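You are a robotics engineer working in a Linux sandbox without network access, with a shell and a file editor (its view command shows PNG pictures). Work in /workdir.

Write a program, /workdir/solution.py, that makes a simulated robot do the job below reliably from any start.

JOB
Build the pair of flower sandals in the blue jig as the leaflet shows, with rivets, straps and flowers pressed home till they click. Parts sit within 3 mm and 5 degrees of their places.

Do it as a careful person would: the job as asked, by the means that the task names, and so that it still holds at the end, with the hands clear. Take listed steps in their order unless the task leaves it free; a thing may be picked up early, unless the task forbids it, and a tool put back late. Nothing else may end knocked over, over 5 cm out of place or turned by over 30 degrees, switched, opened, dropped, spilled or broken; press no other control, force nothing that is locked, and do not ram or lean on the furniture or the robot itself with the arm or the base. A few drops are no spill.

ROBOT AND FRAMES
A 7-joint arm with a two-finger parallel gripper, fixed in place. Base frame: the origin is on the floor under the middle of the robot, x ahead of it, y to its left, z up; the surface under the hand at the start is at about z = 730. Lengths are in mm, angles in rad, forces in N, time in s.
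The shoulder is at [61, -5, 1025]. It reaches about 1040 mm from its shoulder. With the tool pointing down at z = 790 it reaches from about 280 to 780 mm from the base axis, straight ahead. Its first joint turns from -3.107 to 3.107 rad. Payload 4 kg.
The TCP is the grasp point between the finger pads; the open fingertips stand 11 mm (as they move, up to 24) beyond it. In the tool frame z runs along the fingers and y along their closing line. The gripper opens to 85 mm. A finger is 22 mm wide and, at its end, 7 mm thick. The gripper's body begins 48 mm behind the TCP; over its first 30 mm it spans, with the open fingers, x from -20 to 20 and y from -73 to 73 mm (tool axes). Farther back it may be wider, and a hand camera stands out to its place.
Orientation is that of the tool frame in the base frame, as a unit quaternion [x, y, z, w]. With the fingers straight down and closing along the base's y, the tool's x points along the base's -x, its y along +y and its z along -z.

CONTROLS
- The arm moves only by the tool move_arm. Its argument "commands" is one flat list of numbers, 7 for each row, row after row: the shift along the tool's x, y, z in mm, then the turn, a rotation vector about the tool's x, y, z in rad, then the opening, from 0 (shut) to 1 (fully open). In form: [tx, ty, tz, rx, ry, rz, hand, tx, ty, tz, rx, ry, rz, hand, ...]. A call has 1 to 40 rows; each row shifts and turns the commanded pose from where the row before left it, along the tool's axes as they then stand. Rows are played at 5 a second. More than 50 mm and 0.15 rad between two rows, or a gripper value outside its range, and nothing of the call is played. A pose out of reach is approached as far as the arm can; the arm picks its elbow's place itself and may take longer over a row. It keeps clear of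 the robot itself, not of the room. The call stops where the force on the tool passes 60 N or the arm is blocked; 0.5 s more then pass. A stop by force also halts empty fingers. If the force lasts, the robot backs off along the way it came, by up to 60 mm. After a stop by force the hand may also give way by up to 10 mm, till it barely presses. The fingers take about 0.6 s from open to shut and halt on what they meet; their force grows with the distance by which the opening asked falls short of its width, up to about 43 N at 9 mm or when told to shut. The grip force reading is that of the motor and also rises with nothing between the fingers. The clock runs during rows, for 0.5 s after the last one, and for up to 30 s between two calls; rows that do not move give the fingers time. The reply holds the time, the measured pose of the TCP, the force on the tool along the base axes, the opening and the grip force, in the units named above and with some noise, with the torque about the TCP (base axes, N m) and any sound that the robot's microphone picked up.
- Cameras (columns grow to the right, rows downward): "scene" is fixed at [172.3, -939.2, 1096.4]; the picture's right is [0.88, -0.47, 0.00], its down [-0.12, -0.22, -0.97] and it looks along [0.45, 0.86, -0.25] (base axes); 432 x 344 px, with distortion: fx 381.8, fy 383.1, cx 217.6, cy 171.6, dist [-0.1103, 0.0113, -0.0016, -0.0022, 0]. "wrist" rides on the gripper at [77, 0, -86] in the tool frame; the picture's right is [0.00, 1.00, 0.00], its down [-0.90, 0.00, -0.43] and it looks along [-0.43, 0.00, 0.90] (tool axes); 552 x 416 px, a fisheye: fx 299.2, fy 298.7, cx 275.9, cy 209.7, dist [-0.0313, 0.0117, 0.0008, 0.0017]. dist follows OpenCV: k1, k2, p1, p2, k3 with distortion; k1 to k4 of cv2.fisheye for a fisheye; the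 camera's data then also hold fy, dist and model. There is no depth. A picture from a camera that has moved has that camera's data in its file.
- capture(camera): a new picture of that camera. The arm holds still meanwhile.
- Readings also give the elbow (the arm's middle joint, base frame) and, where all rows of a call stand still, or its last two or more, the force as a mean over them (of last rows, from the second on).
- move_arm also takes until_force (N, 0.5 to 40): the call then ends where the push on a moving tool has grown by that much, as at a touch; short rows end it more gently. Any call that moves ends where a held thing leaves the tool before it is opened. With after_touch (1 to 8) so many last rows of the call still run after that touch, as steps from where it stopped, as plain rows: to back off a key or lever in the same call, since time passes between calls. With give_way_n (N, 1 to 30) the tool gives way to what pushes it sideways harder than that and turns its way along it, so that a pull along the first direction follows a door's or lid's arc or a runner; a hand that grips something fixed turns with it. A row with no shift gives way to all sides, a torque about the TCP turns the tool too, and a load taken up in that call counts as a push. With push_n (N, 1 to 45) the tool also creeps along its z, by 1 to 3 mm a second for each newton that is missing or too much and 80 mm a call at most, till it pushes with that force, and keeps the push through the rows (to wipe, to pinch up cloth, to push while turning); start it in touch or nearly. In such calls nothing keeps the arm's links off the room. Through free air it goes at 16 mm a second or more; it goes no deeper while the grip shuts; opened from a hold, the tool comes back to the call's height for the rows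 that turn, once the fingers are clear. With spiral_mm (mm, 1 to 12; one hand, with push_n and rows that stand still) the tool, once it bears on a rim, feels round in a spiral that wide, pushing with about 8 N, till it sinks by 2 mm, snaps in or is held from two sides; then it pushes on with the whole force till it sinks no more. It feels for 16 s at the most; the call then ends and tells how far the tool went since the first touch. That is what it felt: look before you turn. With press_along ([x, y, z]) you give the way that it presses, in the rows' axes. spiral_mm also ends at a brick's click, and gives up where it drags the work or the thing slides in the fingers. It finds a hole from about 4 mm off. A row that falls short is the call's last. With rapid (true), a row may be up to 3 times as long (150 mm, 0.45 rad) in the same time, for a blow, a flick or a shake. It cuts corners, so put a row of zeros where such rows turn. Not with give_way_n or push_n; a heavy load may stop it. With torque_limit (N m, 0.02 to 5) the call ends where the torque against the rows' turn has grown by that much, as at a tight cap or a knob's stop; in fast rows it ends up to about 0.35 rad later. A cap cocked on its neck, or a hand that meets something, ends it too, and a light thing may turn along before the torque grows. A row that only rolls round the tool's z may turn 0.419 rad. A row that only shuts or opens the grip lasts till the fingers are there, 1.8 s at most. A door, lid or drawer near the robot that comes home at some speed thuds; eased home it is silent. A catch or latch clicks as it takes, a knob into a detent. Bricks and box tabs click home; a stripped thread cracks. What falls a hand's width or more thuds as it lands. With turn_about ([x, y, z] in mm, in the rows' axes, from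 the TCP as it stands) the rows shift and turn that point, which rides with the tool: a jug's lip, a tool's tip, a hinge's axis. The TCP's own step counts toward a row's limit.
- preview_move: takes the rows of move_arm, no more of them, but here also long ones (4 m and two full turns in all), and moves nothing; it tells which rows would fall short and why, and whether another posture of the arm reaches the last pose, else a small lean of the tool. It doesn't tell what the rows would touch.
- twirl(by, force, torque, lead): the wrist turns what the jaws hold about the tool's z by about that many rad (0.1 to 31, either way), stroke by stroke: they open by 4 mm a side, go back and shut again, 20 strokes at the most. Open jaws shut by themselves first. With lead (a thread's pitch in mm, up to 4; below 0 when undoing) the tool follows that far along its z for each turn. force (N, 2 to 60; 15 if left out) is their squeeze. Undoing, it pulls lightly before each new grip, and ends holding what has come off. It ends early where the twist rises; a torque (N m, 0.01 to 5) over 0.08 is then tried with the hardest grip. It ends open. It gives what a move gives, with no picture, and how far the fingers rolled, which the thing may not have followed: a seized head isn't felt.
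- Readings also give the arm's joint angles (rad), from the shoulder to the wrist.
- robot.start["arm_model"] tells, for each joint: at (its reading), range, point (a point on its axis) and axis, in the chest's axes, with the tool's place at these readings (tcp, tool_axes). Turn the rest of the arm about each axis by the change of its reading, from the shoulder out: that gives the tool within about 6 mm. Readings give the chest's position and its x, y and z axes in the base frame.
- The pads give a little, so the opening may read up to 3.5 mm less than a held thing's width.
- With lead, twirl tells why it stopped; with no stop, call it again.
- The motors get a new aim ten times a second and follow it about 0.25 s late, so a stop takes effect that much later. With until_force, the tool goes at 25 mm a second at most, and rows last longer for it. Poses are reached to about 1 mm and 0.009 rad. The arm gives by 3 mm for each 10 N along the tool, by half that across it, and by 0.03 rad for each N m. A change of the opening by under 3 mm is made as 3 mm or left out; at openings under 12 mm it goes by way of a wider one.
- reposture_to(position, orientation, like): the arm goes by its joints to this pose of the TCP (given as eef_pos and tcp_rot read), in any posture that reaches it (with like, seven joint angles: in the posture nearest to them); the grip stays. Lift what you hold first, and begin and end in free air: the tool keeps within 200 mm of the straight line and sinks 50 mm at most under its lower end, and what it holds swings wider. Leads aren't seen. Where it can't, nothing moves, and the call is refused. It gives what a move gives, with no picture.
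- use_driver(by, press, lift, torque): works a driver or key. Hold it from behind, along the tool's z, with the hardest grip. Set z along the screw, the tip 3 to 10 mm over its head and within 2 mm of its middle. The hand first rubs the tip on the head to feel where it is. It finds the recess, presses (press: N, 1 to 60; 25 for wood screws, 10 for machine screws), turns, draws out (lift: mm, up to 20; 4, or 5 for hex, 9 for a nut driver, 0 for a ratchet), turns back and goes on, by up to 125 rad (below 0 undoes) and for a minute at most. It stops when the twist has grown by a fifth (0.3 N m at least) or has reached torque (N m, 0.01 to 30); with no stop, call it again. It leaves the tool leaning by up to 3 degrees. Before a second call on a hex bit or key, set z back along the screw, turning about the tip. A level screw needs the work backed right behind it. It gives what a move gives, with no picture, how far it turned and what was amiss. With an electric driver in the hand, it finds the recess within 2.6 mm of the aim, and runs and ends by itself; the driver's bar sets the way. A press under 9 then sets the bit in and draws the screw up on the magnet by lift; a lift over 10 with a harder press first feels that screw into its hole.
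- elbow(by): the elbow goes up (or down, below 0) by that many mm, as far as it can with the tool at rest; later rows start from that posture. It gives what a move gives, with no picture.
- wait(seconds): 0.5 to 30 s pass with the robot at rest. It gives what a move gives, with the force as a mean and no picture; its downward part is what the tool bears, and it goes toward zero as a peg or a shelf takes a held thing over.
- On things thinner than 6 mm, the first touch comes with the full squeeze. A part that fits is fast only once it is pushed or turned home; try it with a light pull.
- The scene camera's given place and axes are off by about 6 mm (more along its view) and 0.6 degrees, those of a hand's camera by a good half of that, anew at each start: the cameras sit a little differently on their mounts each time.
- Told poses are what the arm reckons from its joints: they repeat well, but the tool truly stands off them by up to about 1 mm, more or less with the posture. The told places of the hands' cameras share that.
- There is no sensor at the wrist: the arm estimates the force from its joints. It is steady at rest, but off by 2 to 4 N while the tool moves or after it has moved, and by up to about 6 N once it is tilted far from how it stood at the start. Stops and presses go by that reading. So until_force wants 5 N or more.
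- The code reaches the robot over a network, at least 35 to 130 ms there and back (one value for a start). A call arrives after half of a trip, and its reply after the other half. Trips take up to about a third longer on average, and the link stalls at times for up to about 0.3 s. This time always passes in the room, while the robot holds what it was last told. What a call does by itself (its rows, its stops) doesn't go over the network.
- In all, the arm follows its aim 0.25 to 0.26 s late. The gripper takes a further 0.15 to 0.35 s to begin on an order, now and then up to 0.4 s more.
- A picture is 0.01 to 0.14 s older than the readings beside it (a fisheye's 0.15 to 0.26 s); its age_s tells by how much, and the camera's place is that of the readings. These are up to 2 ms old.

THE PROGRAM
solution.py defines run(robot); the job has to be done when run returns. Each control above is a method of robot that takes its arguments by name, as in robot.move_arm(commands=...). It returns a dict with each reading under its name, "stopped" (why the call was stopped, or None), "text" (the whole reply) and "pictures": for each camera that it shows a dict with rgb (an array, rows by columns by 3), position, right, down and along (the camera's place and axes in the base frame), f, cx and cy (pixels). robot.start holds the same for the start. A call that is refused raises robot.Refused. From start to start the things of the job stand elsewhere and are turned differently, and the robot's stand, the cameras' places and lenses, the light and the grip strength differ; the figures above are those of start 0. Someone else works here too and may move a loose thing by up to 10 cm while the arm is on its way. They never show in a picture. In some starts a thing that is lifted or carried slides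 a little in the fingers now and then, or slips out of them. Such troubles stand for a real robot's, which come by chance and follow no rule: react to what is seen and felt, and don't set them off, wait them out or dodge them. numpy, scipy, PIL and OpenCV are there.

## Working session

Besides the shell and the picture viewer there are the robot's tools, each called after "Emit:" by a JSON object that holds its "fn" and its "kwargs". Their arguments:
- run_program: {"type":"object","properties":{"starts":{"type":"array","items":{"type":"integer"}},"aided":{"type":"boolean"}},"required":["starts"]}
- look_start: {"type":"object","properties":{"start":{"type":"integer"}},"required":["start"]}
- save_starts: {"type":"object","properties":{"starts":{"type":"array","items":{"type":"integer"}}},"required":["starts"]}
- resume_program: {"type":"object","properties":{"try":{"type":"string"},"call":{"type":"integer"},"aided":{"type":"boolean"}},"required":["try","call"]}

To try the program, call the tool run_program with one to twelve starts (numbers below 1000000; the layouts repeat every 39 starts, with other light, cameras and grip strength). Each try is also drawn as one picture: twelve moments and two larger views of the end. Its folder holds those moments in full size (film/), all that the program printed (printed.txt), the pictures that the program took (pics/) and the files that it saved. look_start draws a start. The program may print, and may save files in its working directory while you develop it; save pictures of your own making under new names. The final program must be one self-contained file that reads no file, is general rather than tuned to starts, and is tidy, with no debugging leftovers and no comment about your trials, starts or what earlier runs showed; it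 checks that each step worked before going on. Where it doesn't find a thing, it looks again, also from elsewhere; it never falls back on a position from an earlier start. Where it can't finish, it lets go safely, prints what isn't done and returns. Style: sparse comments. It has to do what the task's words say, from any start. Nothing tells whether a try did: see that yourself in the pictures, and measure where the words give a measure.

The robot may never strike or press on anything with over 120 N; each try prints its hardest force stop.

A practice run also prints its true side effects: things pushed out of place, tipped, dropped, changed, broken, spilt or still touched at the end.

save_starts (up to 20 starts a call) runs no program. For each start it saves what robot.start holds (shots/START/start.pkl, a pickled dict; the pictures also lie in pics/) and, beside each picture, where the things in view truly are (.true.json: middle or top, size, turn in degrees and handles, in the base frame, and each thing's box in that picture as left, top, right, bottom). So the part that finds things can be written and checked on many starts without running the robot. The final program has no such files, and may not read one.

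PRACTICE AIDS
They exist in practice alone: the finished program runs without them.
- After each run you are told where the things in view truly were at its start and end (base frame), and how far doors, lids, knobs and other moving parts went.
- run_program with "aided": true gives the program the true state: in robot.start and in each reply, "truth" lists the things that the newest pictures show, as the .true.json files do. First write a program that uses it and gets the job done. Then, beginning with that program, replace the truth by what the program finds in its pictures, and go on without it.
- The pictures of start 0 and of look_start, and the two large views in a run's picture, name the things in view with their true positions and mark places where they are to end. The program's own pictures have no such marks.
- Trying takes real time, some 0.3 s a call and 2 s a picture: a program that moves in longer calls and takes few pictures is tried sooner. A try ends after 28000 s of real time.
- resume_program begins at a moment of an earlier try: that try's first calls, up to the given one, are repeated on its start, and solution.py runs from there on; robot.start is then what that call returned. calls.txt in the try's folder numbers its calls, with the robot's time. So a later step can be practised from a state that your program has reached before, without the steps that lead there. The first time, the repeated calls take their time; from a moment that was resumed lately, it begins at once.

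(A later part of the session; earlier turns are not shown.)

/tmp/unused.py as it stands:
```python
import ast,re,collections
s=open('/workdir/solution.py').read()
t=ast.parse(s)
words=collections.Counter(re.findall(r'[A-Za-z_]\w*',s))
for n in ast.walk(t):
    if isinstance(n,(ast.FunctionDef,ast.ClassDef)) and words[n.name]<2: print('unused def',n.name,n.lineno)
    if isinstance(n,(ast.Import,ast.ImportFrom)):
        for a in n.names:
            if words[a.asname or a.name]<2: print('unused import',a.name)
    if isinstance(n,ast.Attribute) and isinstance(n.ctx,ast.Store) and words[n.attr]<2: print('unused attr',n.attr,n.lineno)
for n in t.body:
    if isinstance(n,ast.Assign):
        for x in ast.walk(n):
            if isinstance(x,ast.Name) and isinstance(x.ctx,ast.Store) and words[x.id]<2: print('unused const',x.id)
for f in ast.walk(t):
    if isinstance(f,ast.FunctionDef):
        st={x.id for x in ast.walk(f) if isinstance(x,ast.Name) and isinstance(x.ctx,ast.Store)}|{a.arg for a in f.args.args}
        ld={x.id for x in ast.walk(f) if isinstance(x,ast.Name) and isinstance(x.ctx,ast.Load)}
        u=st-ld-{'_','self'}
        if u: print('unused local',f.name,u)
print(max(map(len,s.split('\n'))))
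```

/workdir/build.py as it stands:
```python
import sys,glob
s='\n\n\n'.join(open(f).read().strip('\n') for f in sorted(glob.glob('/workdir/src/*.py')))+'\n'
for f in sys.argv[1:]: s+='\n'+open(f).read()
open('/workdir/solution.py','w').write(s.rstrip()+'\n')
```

```bash
cd /workdir && cp -r src src_v8 && python3 build.py && cp solution.py solution_v8_clean.py && python3 /tmp/unused.py; python3 build.py dbg.py && wc solution.py
```

```text
unused def __str__ 1671
141
  2255  14585 114896 solution.py
```

Emit:
{"fn": "run_program", "kwargs": {"starts": [170,160,166,156,163,141,142,143,144,145,146,147]}}

```text
start 170: the program ran to its end; ended at 1011 s after 751 calls; force stops 0; side effects: none; picture: runs/046_start170/film.png
truly, at the start (base frame, mm): left outsole middle [685.0, 175.0, 755.0], turned -90.0 degrees; left midsole middle [567.0, 241.0, 743.0], turned -3.0 degrees; left footbed middle [623.0, 473.0, 739.0], turned -101.0 degrees; heel cushion middle [470.0, 60.0, 749.0], turned -90.0 degrees; right outsole middle [685.0, -165.0, 755.0], turned -90.0 degrees; right midsole middle [685.0, -265.0, 743.0], turned -90.0 degrees; right footbed middle [675.0, -449.0, 741.0], turned 105.0 degrees; heel cushion middle [470.0, -50.0, 749.0], turned -90.0 degrees; sole rivet middle [551.0, -107.0, 743.0], turned 14.0 degrees; toe strap middle [504.0, 102.0, 748.0], turned -173.0 degrees; flower button middle [493.0, 261.0, 745.0], turned 81.0 degrees; instep strap middle [423.0, 237.0, 747.0], turned -80.0 degrees; heel strap middle [663.0, 379.0, 747.0], turned 161.0 degrees; sole rivet middle [592.0, -144.0, 743.0], turned -102.0 degrees; sole rivet middle [504.0, -10.0, 743.0], turned 51.0 degrees; toe strap middle [534.0,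 -162.0, 748.0], turned 82.0 degrees
truly, at the end (base frame, mm): left outsole middle [672.0, 52.0, 769.0], turned -90.0 degrees; left midsole middle [672.0, 52.0, 765.0], turned -90.0 degrees; left footbed middle [672.0, 51.0, 773.0], turned -90.0 degrees; heel cushion middle [631.0, 52.0, 779.0], turned 178.0 degrees; right outsole middle [672.0, -42.0, 769.0], turned -89.0 degrees; right midsole middle [672.0, -42.0, 765.0], turned -89.0 degrees; right footbed middle [672.0, -43.0, 773.0], turned -89.0 degrees; heel cushion middle [632.0, -43.0, 779.0], turned -31.0 degrees; sole rivet middle [631.0, -43.0, 785.0], turned 14.0 degrees; toe strap middle [700.0, 50.0, 788.0], turned -89.0 degrees; flower button middle [700.0, -41.0, 809.0], turned 91.0 degrees; instep strap middle [666.0, 54.0, 792.0], turned 90.0 degrees; heel strap middle [625.0, 51.0, 789.0], turned -90.0 degrees; sole rivet middle [631.0, 52.0, 785.0], turned 51.0 degrees; toe strap middle [700.0, -41.0, 788.0], turned -89.0 degrees; flower button middle [700.0, 50.0, 809.0], turned -89.0 degrees
fitted 20 t 1011 wall 2130 []

start 160: the program ran to its end; ended at 1024 s after 769 calls; force stops 0; side effects: none; picture: runs/046_start160/film.png
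truly, at the start (base frame, mm): left outsole middle [685.0, 325.0, 755.0], turned -90.0 degrees; left midsole middle [706.0, 409.0, 743.0], turned -89.0 degrees; left footbed middle [650.0, 604.0, 742.0], turned -150.0 degrees; heel cushion middle [470.0, 210.0, 749.0], turned -90.0 degrees; right outsole middle [685.0, -15.0, 755.0], turned -90.0 degrees; right midsole middle [685.0, -115.0, 743.0], turned -90.0 degrees; right footbed middle [591.0, -295.0, 742.0], turned 14.0 degrees; heel cushion middle [470.0, 100.0, 749.0], turned -90.0 degrees; sole rivet middle [516.0, 183.0, 743.0], turned 56.0 degrees; sole rivet middle [517.0, 299.0, 743.0], turned 106.0 degrees; toe strap middle [575.0, 354.0, 748.0], turned 35.0 degrees; flower button middle [434.0, 258.0, 745.0], turned -177.0 degrees; instep strap middle [439.0, 359.0, 747.0], turned 161.0 degrees; heel strap middle [557.0, 503.0, 747.0], turned 104.0 degrees; sole rivet middle [487.0, 28.0, 743.0], turned 3.0 degrees; sole rivet middle [484.0, -35.0, 743.0], turned -105.0 degrees
truly, at the end (base frame, mm): left outsole middle [671.0, 201.0, 769.0], turned -90.0 degrees; left midsole middle [672.0, 202.0, 765.0], turned -90.0 degrees; left footbed middle [672.0, 201.0, 773.0], turned -90.0 degrees; heel cushion middle [631.0, 202.0, 779.0], turned -148.0 degrees; right outsole middle [672.0, 108.0, 769.0], turned -90.0 degrees; right midsole middle [672.0, 108.0, 765.0], turned -90.0 degrees; right footbed middle [672.0, 108.0, 773.0], turned -90.0 degrees; heel cushion middle [632.0, 108.0, 779.0], turned -30.0 degrees; sole rivet middle [631.0, 202.0, 785.0], turned -7.0 degrees; toe strap middle [699.0, 200.0, 788.0], turned -90.0 degrees; flower button middle [699.0, 200.0, 809.0], turned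 151.0 degrees; instep strap middle [665.0, 204.0, 792.0], turned 90.0 degrees; heel strap middle [625.0, 202.0, 789.0], turned -90.0 degrees; sole rivet middle [631.0, 108.0, 785.0], turned 4.0 degrees; toe strap middle [700.0, 110.0, 788.0], turned -90.0 degrees; flower button middle [700.0, 110.0, 809.0], turned 89.0 degrees
fitted 20 t 1024 wall 1922 ['part left fingers']

start 166: the program ran to its end; ended at 950 s after 747 calls; force stops 0; side effects: none; picture: runs/046_start166/film.png
truly, at the start (base frame, mm): left outsole middle [635.0, 325.0, 755.0], turned -90.0 degrees; left midsole middle [635.0, 425.0, 743.0], turned -90.0 degrees; left footbed middle [447.0, 614.0, 740.0], turned -104.0 degrees; heel cushion middle [420.0, 210.0, 749.0], turned -90.0 degrees; right outsole middle [635.0, -15.0, 755.0], turned -90.0 degrees; right midsole middle [635.0, -115.0, 743.0], turned -90.0 degrees; right footbed middle [498.0, -296.0, 742.0], turned 158.0 degrees; heel cushion middle [420.0, 100.0, 749.0], turned -90.0 degrees; sole rivet middle [491.0, 345.0, 743.0], turned -46.0 degrees; sole rivet middle [434.0, -42.0, 743.0], turned 170.0 degrees; toe strap middle [488.0, 286.0, 748.0], turned -149.0 degrees; flower button middle [390.0, 263.0, 745.0], turned -72.0 degrees; instep strap middle [426.0, 422.0, 747.0], turned -118.0 degrees; heel strap middle [464.0, 496.0, 747.0], turned -159.0 degrees; sole rivet middle [475.0, 104.0, 743.0], turned -86.0 degrees; sole rivet middle [439.0, 52.0, 743.0], turned -65.0 degrees
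truly, at the end (base frame, mm): left outsole middle [621.0, 202.0, 769.0], turned -90.0 degrees; left midsole middle [621.0, 202.0, 765.0], turned -90.0 degrees; left footbed middle [621.0, 201.0, 773.0], turned -90.0 degrees; heel cushion middle [581.0, 202.0, 779.0], turned -61.0 degrees; right outsole middle [621.0, 108.0, 769.0], turned -89.0 degrees; right midsole middle [621.0, 108.0, 765.0], turned -89.0 degrees; right footbed middle [621.0, 108.0, 773.0], turned -89.0 degrees; heel cushion middle [581.0, 108.0, 779.0], turned -116.0 degrees; toe strap middle [648.0, 200.0, 788.0], turned -90.0 degrees; flower button middle [648.0, 200.0, 809.0], turned 149.0 degrees; instep strap middle [614.0, 106.0, 792.0], turned -89.0 degrees; heel strap middle [573.0, 202.0, 789.0], turned -90.0 degrees; sole rivet middle [580.0, 202.0, 785.0], turned -149.0 degrees; sole rivet middle [580.0, 107.0, 785.0], turned -95.0 degrees; toe strap middle [648.0, 110.0, 788.0], turned -89.0 degrees; flower button middle [648.0, 110.0, 809.0], turned 90.0 degrees
fitted 20 t 950 wall 1784 ['part left fingers']

start 156: the program ran to its end; ended at 1087 s after 829 calls; force stops 0; side effects: none; picture: runs/046_start156/film.png
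truly, at the start (base frame, mm): left outsole middle [735.0, 175.0, 755.0], turned -90.0 degrees; left midsole middle [735.0, 275.0, 743.0], turned -90.0 degrees; left footbed middle [762.0, 462.0, 741.0], turned 85.0 degrees; heel cushion middle [520.0, 60.0, 749.0], turned -90.0 degrees; right outsole middle [735.0, -165.0, 755.0], turned -90.0 degrees; right midsole middle [735.0, -265.0, 743.0], turned -90.0 degrees; right footbed middle [749.0, -455.0, 741.0], turned -17.0 degrees; heel cushion middle [520.0, -50.0, 749.0], turned -90.0 degrees; sole rivet middle [579.0, -90.0, 743.0], turned 145.0 degrees; sole rivet middle [575.0, -53.0, 743.0], turned -44.0 degrees; toe strap middle [577.0, 41.0, 748.0], turned -43.0 degrees; flower button middle [473.0, 133.0, 745.0], turned 155.0 degrees; instep strap middle [519.0, 0.0, 747.0], turned -146.0 degrees; heel strap middle [540.0, 344.0, 747.0], turned 154.0 degrees; sole rivet middle [540.0, 121.0, 743.0], turned 92.0 degrees; sole rivet middle [535.0, -124.0, 743.0], turned -11.0 degrees
truly, at the end (base frame, mm): left outsole middle [721.0, 52.0, 769.0], turned -90.0 degrees; left midsole middle [721.0, 51.0, 765.0], turned -90.0 degrees; left footbed middle [722.0, 52.0, 773.0], turned -90.0 degrees; heel cushion middle [681.0, 52.0, 779.0], turned -119.0 degrees; right outsole middle [721.0, -41.0, 769.0], turned -90.0 degrees; right midsole middle [721.0, -42.0, 765.0], turned -90.0 degrees; right footbed middle [722.0, -41.0, 773.0], turned -90.0 degrees; heel cushion middle [681.0, -41.0, 779.0], turned -150.0 degrees; sole rivet middle [681.0, -42.0, 785.0], turned 147.0 degrees; sole rivet middle [681.0, 52.0, 785.0], turned -103.0 degrees; toe strap middle [750.0, 51.0, 788.0], turned -90.0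 degrees; flower button middle [750.0, 51.0, 809.0], turned 151.0 degrees; instep strap middle [716.0, 54.0, 792.0], turned -90.0 degrees; heel strap middle [675.0, 52.0, 789.0], turned -89.0 degrees; toe strap middle [749.0, -40.0, 788.0], turned -90.0 degrees; flower button middle [749.0, -40.0, 809.0], turned 91.0 degrees
fitted 20 t 1087 wall 2045 []

start 163: the program ran to its end; ended at 1032 s after 805 calls; force stops 0; side effects: none; picture: runs/046_start163/film.png
truly, at the start (base frame, mm): left outsole middle [685.0, 375.0, 755.0], turned -90.0 degrees; left midsole middle [685.0, 475.0, 743.0], turned -90.0 degrees; left footbed middle [647.0, 676.0, 740.0], turned -156.0 degrees; heel cushion middle [470.0, 260.0, 749.0], turned -90.0 degrees; right outsole middle [685.0, 35.0, 755.0], turned -90.0 degrees; right midsole middle [685.0, -65.0, 743.0], turned -90.0 degrees; right footbed middle [634.0, -251.0, 742.0], turned 173.0 degrees; heel cushion middle [470.0, 150.0, 749.0], turned -90.0 degrees; sole rivet middle [488.0, 21.0, 743.0], turned 154.0 degrees; sole rivet middle [546.0, 91.0, 743.0], turned 129.0 degrees; toe strap middle [499.0, 301.0, 748.0], turned -9.0 degrees; flower button middle [423.0, 188.0, 745.0], turned 72.0 degrees; instep strap middle [441.0, 444.0, 747.0], turned -68.0 degrees; heel strap middle [498.0, 506.0, 747.0], turned 174.0 degrees; sole rivet middle [550.0, 198.0, 743.0], turned -81.0 degrees; toe strap middle [555.0, 35.0, 758.0], turned -90.0 degrees
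truly, at the end (base frame, mm): left outsole middle [671.0, 252.0, 769.0], turned -91.0 degrees; left midsole middle [671.0, 253.0, 765.0], turned -91.0 degrees; left footbed middle [672.0, 253.0, 773.0], turned -91.0 degrees; heel cushion middle [631.0, 253.0, 779.0], turned -93.0 degrees; right outsole middle [671.0, 159.0, 769.0], turned -90.0 degrees; right midsole middle [671.0, 159.0, 765.0], turned -90.0 degrees; right footbed middle [672.0, 159.0, 773.0], turned -90.0 degrees; heel cushion middle [631.0, 159.0, 779.0], turned -117.0 degrees; sole rivet middle [631.0, 159.0, 785.0], turned 66.0 degrees; toe strap middle [699.0, 251.0, 788.0], turned -90.0 degrees; flower button middle [699.0, 251.0, 809.0], turned -90.0 degrees; instep strap middle [665.0, 255.0, 792.0], turned -90.0 degrees; heel strap middle [625.0, 254.0, 789.0], turned -91.0 degrees; sole rivet middle [631.0, 253.0, 785.0], turned -82.0 degrees; toe strap middle [699.0, 161.0, 788.0], turned -90.0 degrees; flower button middle [699.0, 161.0, 809.0], turned 31.0 degrees
fitted 20 t 1032 wall 2010 ['part is not where it was']

start 141: the program ran to its end; ended at 995 s after 771 calls; force stops 0; side effects: none; picture: runs/046_start141/film.png
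truly, at the start (base frame, mm): left outsole middle [685.0, 275.0, 755.0], turned -90.0 degrees; left midsole middle [685.0, 375.0, 743.0], turned -90.0 degrees; left footbed middle [712.0, 495.0, 743.0], turned -63.0 degrees; heel cushion middle [470.0, 160.0, 749.0], turned -90.0 degrees; right outsole middle [685.0, -65.0, 755.0], turned -90.0 degrees; right midsole middle [516.0, -155.0, 743.0], turned -176.0 degrees; right footbed middle [739.0, -335.0, 743.0], turned -46.0 degrees; heel cushion middle [470.0, 50.0, 749.0], turned -90.0 degrees; sole rivet middle [580.0, 252.0, 743.0], turned -74.0 degrees; sole rivet middle [480.0, -34.0, 743.0], turned -75.0 degrees; toe strap middle [481.0, 227.0, 748.0], turned -107.0 degrees; flower button middle [433.0, 305.0, 745.0], turned -152.0 degrees; instep strap middle [496.0, 373.0, 747.0], turned 52.0 degrees; heel strap middle [554.0, 565.0, 741.0], turned -91.0 degrees; sole rivet middle [782.0, 173.0, 743.0], turned 106.0 degrees; sole rivet middle [513.0, 283.0, 743.0], turned 17.0 degrees
truly, at the end (base frame, mm): left outsole middle [671.0, 153.0, 769.0], turned -90.0 degrees; left midsole middle [671.0, 153.0, 765.0], turned -90.0 degrees; left footbed middle [670.0, 153.0, 773.0], turned -90.0 degrees; heel cushion middle [631.0, 153.0, 779.0], turned -90.0 degrees; right outsole middle [671.0, 59.0, 769.0], turned -90.0 degrees; right midsole middle [671.0, 59.0, 765.0], turned -90.0 degrees; right footbed middle [671.0, 59.0, 773.0], turned -90.0 degrees; heel cushion middle [631.0, 59.0, 779.0], turned 150.0 degrees; sole rivet middle [630.0, 153.0, 785.0], turned -103.0 degrees; sole rivet middle [631.0, 59.0, 785.0], turned -110.0 degrees; toe strap middle [699.0, 61.0, 788.0], turned -90.0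 degrees; flower button middle [698.0, 152.0, 809.0], turned 90.0 degrees; instep strap middle [664.0, 155.0, 792.0], turned -90.0 degrees; heel strap middle [623.0, 154.0, 789.0], turned -90.0 degrees; toe strap middle [698.0, 152.0, 788.0], turned -90.0 degrees; flower button middle [699.0, 61.0, 809.0], turned 150.0 degrees
fitted 20 t 995 wall 1878 ['fingers did not close on part']

start 142: the program ran to its end; ended at 984 s after 722 calls; force stops 0; side effects: none; picture: runs/046_start142/film.png
truly, at the start (base frame, mm): left outsole middle [685.0, 225.0, 755.0], turned -90.0 degrees; left midsole middle [685.0, 325.0, 743.0], turned -90.0 degrees; left footbed middle [504.0, 511.0, 741.0], turned -57.0 degrees; heel cushion middle [470.0, 110.0, 749.0], turned -90.0 degrees; right outsole middle [685.0, -115.0, 755.0], turned -90.0 degrees; right midsole middle [685.0, -215.0, 743.0], turned -90.0 degrees; right footbed middle [556.0, -380.0, 743.0], turned 172.0 degrees; heel cushion middle [470.0, 0.0, 749.0], turned -90.0 degrees; sole rivet middle [479.0, 69.0, 743.0], turned -178.0 degrees; sole rivet middle [585.0, 256.0, 743.0], turned 153.0 degrees; toe strap middle [538.0, 203.0, 748.0], turned -62.0 degrees; flower button middle [557.0, 327.0, 745.0], turned -138.0 degrees; instep strap middle [437.0, 285.0, 747.0], turned -126.0 degrees; heel strap middle [691.0, 508.0, 741.0], turned 117.0 degrees; sole rivet middle [487.0, 38.0, 743.0], turned 164.0 degrees; sole rivet middle [553.0, -134.0, 743.0], turned 92.0 degrees
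truly, at the end (base frame, mm): left outsole middle [672.0, 102.0, 769.0], turned -91.0 degrees; left midsole middle [672.0, 102.0, 765.0], turned -91.0 degrees; left footbed middle [672.0, 103.0, 773.0], turned -91.0 degrees; heel cushion middle [632.0, 103.0, 779.0], turned -94.0 degrees; right outsole middle [672.0, 8.0, 769.0], turned -90.0 degrees; right midsole middle [672.0, 8.0, 765.0], turned -90.0 degrees; right footbed middle [672.0, 9.0, 773.0], turned -90.0 degrees; heel cushion middle [631.0, 8.0, 779.0], turned 179.0 degrees; sole rivet middle [631.0, 103.0, 785.0], turned 97.0 degrees; toe strap middle [700.0, 101.0, 788.0], turned -91.0 degrees; flower button middle [700.0, 101.0, 809.0], turned 89.0 degrees; instep strap middle [666.0, 105.0, 792.0], turned -91.0 degrees; heel strap middle [625.0, 8.0, 789.0], turned -90.0 degrees; sole rivet middle [631.0, 8.0, 785.0], turned 106.0 degrees; toe strap middle [700.0, 10.0, 788.0], turned -90.0 degrees; flower button middle [700.0, 10.0, 809.0], turned 30.0 degrees
fitted 20 t 984 wall 1832 []

start 143: the program ran to its end; ended at 1153 s after 832 calls; force stops 0; side effects: none; picture: runs/046_start143/film.png
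truly, at the start (base frame, mm): left outsole middle [585.0, 175.0, 755.0], turned -90.0 degrees; left midsole middle [585.0, 275.0, 743.0], turned -90.0 degrees; left footbed middle [593.0, 454.0, 742.0], turned 180.0 degrees; heel cushion middle [370.0, 60.0, 749.0], turned -90.0 degrees; right outsole middle [585.0, -165.0, 755.0], turned -90.0 degrees; right midsole middle [585.0, -265.0, 743.0], turned -90.0 degrees; right footbed middle [564.0, -400.0, 743.0], turned -68.0 degrees; heel cushion middle [370.0, -50.0, 749.0], turned -90.0 degrees; sole rivet middle [478.0, -179.0, 743.0], turned -163.0 degrees; sole rivet middle [425.0, 71.0, 743.0], turned 142.0 degrees; toe strap middle [469.0, 142.0, 748.0], turned -150.0 degrees; flower button middle [371.0, 256.0, 745.0], turned 20.0 degrees; instep strap middle [304.0, 197.0, 742.0], turned 113.0 degrees; heel strap middle [681.0, 459.0, 744.0], turned 118.0 degrees; sole rivet middle [409.0, -182.0, 743.0], turned -134.0 degrees; sole rivet middle [414.0, -139.0, 743.0], turned -140.0 degrees
truly, at the end (base frame, mm): left outsole middle [571.0, 51.0, 769.0], turned -90.0 degrees; left midsole middle [572.0, 51.0, 765.0], turned -90.0 degrees; left footbed middle [572.0, 51.0, 773.0], turned -90.0 degrees; heel cushion middle [531.0, 51.0, 779.0], turned 25.0 degrees; right outsole middle [571.0, -41.0, 769.0], turned -90.0 degrees; right midsole middle [572.0, -41.0, 765.0], turned -90.0 degrees; right footbed middle [572.0, -41.0, 773.0], turned -90.0 degrees; heel cushion middle [531.0, -41.0, 779.0], turned 151.0 degrees; sole rivet middle [531.0, -41.0, 785.0], turned 134.0 degrees; sole rivet middle [531.0, 51.0, 785.0], turned -128.0 degrees; toe strap middle [599.0, 49.0, 788.0], turned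 90.0 degrees; flower button middle [599.0, 49.0, 809.0], turned -91.0 degrees; instep strap middle [565.0, -43.0, 792.0], turned -90.0 degrees; heel strap middle [525.0, -41.0, 789.0], turned -90.0 degrees; toe strap middle [599.0, -40.0, 788.0], turned -90.0 degrees; flower button middle [599.0, -40.0, 809.0], turned 90.0 degrees
fitted 20 t 1153 wall 2263 ['part left fingers', 'part is not where it was', 'part is not where it was']

start 144: the program ran to its end; ended at 5413 s after 5342 calls; force stops 0; side effects: none; picture: runs/046_start144/film.png
truly, at the start (base frame, mm): left outsole middle [635.0, 325.0, 755.0], turned -90.0 degrees; left midsole middle [635.0, 425.0, 743.0], turned -90.0 degrees; left footbed middle [611.0, 576.0, 743.0], turned -58.0 degrees; heel cushion middle [420.0, 210.0, 749.0], turned -90.0 degrees; right outsole middle [635.0, -15.0, 755.0], turned -90.0 degrees; right midsole middle [635.0, -115.0, 743.0], turned -90.0 degrees; right footbed middle [557.0, -306.0, 740.0], turned 91.0 degrees; heel cushion middle [420.0, 100.0, 749.0], turned -90.0 degrees; sole rivet middle [477.0, 263.0, 743.0], turned -140.0 degrees; sole rivet middle [502.0, 51.0, 743.0], turned 7.0 degrees; toe strap middle [505.0, 325.0, 758.0], turned -90.0 degrees; flower button middle [430.0, 407.0, 745.0], turned 72.0 degrees; instep strap middle [394.0, 362.0, 747.0], turned 145.0 degrees; heel strap middle [446.0, 616.0, 741.0], turned 157.0 degrees; sole rivet middle [426.0, 142.0, 743.0], turned -143.0 degrees; sole rivet middle [545.0, 10.0, 743.0], turned 158.0 degrees
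truly, at the end (base frame, mm): left outsole middle [622.0, 202.0, 769.0], turned -90.0 degrees; left midsole middle [623.0, 202.0, 765.0], turned -90.0 degrees; left footbed middle [623.0, 202.0, 773.0], turned -90.0 degrees; heel cushion middle [582.0, 202.0, 779.0], turned 111.0 degrees; right outsole middle [623.0, 108.0, 769.0], turned -89.0 degrees; right midsole middle [623.0, 109.0, 765.0], turned -89.0 degrees; right footbed middle [623.0, 109.0, 773.0], turned -89.0 degrees; heel cushion middle [582.0, 108.0, 779.0], turned -93.0 degrees; sole rivet middle [582.0, 202.0, 785.0], turned 70.0 degrees; sole rivet middle [582.0, 108.0, 785.0], turned -24.0 degrees; toe strap middle [650.0, 201.0, 788.0], turned -90.0 degrees; flower button middle [650.0, 201.0, 809.0], turned -29.0 degrees; instep strap middle [616.0, 205.0, 792.0], turned -90.0 degrees; heel strap middle [576.0, 108.0, 789.0], turned -89.0 degrees; toe strap middle [651.0, 110.0, 788.0], turned -89.0 degrees; flower button middle [615.0, -15.0, 745.0], turned 31.0 degrees
Stopped: the right flower could not be fitted. Not done: right flower.
fitted 19 t 5413 wall 9107 ['part is not where it was', 'part left fingers', 'part left fingers', 'part left fingers']

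start 145: the program ran to its end; ended at 1153 s after 818 calls; force stops 0; side effects: none; picture: runs/046_start145/film.png
truly, at the start (base frame, mm): left outsole middle [735.0, 325.0, 755.0], turned -90.0 degrees; left midsole middle [735.0, 425.0, 743.0], turned -90.0 degrees; left footbed middle [799.0, 572.0, 743.0], turned 26.0 degrees; heel cushion middle [520.0, 210.0, 749.0], turned -90.0 degrees; right outsole middle [735.0, -15.0, 755.0], turned -90.0 degrees; right midsole middle [761.0, -120.0, 743.0], turned 86.0 degrees; right footbed middle [765.0, -278.0, 743.0], turned -65.0 degrees; heel cushion middle [520.0, 100.0, 749.0], turned -90.0 degrees; sole rivet middle [569.0, -48.0, 743.0], turned -98.0 degrees; sole rivet middle [584.0, 114.0, 743.0], turned 92.0 degrees; toe strap middle [593.0, 296.0, 748.0], turned 25.0 degrees; flower button middle [575.0, 391.0, 745.0], turned 117.0 degrees; instep strap middle [469.0, 267.0, 747.0], turned -57.0 degrees; heel strap middle [503.0, 441.0, 747.0], turned 75.0 degrees; sole rivet middle [539.0, 42.0, 743.0], turned 130.0 degrees; sole rivet middle [589.0, -12.0, 743.0], turned -105.0 degrees
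truly, at the end (base frame, mm): left outsole middle [721.0, 201.0, 769.0], turned -90.0 degrees; left midsole middle [721.0, 201.0, 765.0], turned -90.0 degrees; left footbed middle [722.0, 201.0, 773.0], turned -90.0 degrees; heel cushion middle [681.0, 202.0, 779.0], turned 108.0 degrees; right outsole middle [722.0, 108.0, 769.0], turned -90.0 degrees; right midsole middle [722.0, 108.0, 765.0], turned -90.0 degrees; right footbed middle [722.0, 108.0, 773.0], turned -90.0 degrees; heel cushion middle [682.0, 108.0, 779.0], turned -151.0 degrees; sole rivet middle [681.0, 202.0, 785.0], turned -177.0 degrees; toe strap middle [750.0, 110.0, 788.0], turned 91.0 degrees; flower button middle [749.0, 200.0, 809.0], turned -29.0 degrees; instep strap middle [715.0, 204.0, 792.0], turned -90.0 degrees; heel strap middle [675.0, 201.0, 789.0], turned -90.0 degrees; sole rivet middle [681.0, 108.0, 785.0], turned -104.0 degrees; toe strap middle [749.0, 200.0, 788.0], turned 90.0 degrees; flower button middle [750.0, 110.0, 809.0], turned 151.0 degrees
fitted 20 t 1153 wall 2323 ['part left fingers']

start 146: the program ran to its end; ended at 841 s after 669 calls; force stops 0; side effects: none; picture: runs/046_start146/film.png
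truly, at the start (base frame, mm): left outsole middle [635.0, 225.0, 755.0], turned -90.0 degrees; left midsole middle [661.0, 329.0, 743.0], turned -79.0 degrees; left footbed middle [645.0, 461.0, 743.0], turned 178.0 degrees; heel cushion middle [420.0, 110.0, 749.0], turned -90.0 degrees; right outsole middle [598.0, -112.0, 755.0], turned -85.0 degrees; right midsole middle [635.0, -215.0, 743.0], turned -90.0 degrees; right footbed middle [633.0, -350.0, 743.0], turned 125.0 degrees; heel cushion middle [420.0, 0.0, 749.0], turned -90.0 degrees; sole rivet middle [464.0, 28.0, 743.0], turned 38.0 degrees; sole rivet middle [477.0, 251.0, 743.0], turned -158.0 degrees; toe strap middle [443.0, 176.0, 748.0], turned 16.0 degrees; flower button middle [420.0, 302.0, 745.0], turned -122.0 degrees; instep strap middle [389.0, 232.0, 747.0], turned 157.0 degrees; heel strap middle [430.0, 453.0, 747.0], turned -169.0 degrees; sole rivet middle [500.0, -36.0, 743.0], turned 66.0 degrees; sole rivet middle [494.0, 195.0, 743.0], turned -161.0 degrees
truly, at the end (base frame, mm): left outsole middle [622.0, 102.0, 769.0], turned -91.0 degrees; left midsole middle [622.0, 103.0, 765.0], turned -91.0 degrees; left footbed middle [622.0, 103.0, 773.0], turned -91.0 degrees; heel cushion middle [581.0, 103.0, 779.0], turned -160.0 degrees; right outsole middle [621.0, 9.0, 769.0], turned -90.0 degrees; right midsole middle [622.0, 9.0, 765.0], turned -90.0 degrees; right footbed middle [622.0, 9.0, 773.0], turned -90.0 degrees; heel cushion middle [581.0, 9.0, 779.0], turned -14.0 degrees; toe strap middle [650.0, 101.0, 788.0], turned -91.0 degrees; flower button middle [650.0, 101.0, 809.0], turned 88.0 degrees; instep strap middle [616.0, 105.0, 792.0], turned 89.0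 degrees; heel strap middle [575.0, 104.0, 789.0], turned -91.0 degrees; sole rivet middle [581.0, 9.0, 785.0], turned 38.0 degrees; sole rivet middle [581.0, 103.0, 785.0], turned 169.0 degrees; toe strap middle [650.0, 10.0, 788.0], turned -90.0 degrees; flower button middle [650.0, 10.0, 809.0], turned -31.0 degrees
fitted 20 t 841 wall 1839 []

start 147: the program ran to its end; ended at 1161 s after 818 calls; force stops 0; side effects: none; picture: runs/046_start147/film.png
truly, at the start (base frame, mm): left outsole middle [735.0, 275.0, 755.0], turned -90.0 degrees; left midsole middle [735.0, 375.0, 743.0], turned -90.0 degrees; left footbed middle [642.0, 577.0, 740.0], turned 176.0 degrees; heel cushion middle [520.0, 160.0, 749.0], turned -90.0 degrees; right outsole middle [735.0, -65.0, 755.0], turned -90.0 degrees; right midsole middle [751.0, -169.0, 743.0], turned -85.0 degrees; right footbed middle [684.0, -326.0, 743.0], turned -165.0 degrees; heel cushion middle [520.0, 50.0, 749.0], turned -90.0 degrees; sole rivet middle [558.0, 83.0, 743.0], turned 68.0 degrees; toe strap middle [600.0, 228.0, 748.0], turned 134.0 degrees; flower button middle [473.0, 126.0, 745.0], turned 57.0 degrees; instep strap middle [462.0, 333.0, 743.0], turned -145.0 degrees; heel strap middle [528.0, 438.0, 747.0], turned -19.0 degrees; sole rivet middle [557.0, -102.0, 743.0], turned -78.0 degrees; sole rivet middle [592.0, 51.0, 743.0], turned 158.0 degrees; toe strap middle [586.0, -40.0, 748.0], turned -141.0 degrees
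truly, at the end (base frame, mm): left outsole middle [721.0, 151.0, 769.0], turned -90.0 degrees; left midsole middle [722.0, 151.0, 765.0], turned -91.0 degrees; left footbed middle [721.0, 151.0, 773.0], turned -91.0 degrees; heel cushion middle [681.0, 152.0, 779.0], turned -9.0 degrees; right outsole middle [721.0, 58.0, 769.0], turned -90.0 degrees; right midsole middle [722.0, 58.0, 765.0], turned -89.0 degrees; right footbed middle [722.0, 58.0, 773.0], turned -90.0 degrees; heel cushion middle [681.0, 58.0, 779.0], turned -119.0 degrees; sole rivet middle [681.0, 58.0, 785.0], turned 97.0 degrees; toe strap middle [749.0, 150.0, 788.0], turned 89.0 degrees; flower button middle [749.0, 150.0, 809.0], turned 89.0 degrees; instep strap middle [715.0, 154.0, 792.0], turned -91.0 degrees; heel strap middle [674.0, 152.0, 789.0], turned -91.0 degrees; sole rivet middle [681.0, 152.0, 785.0], turned 126.0 degrees; toe strap middle [749.0, 60.0, 788.0], turned -90.0 degrees; flower button middle [749.0, 60.0, 809.0], turned -89.0 degrees
fitted 20 t 1161 wall 2238 []
```

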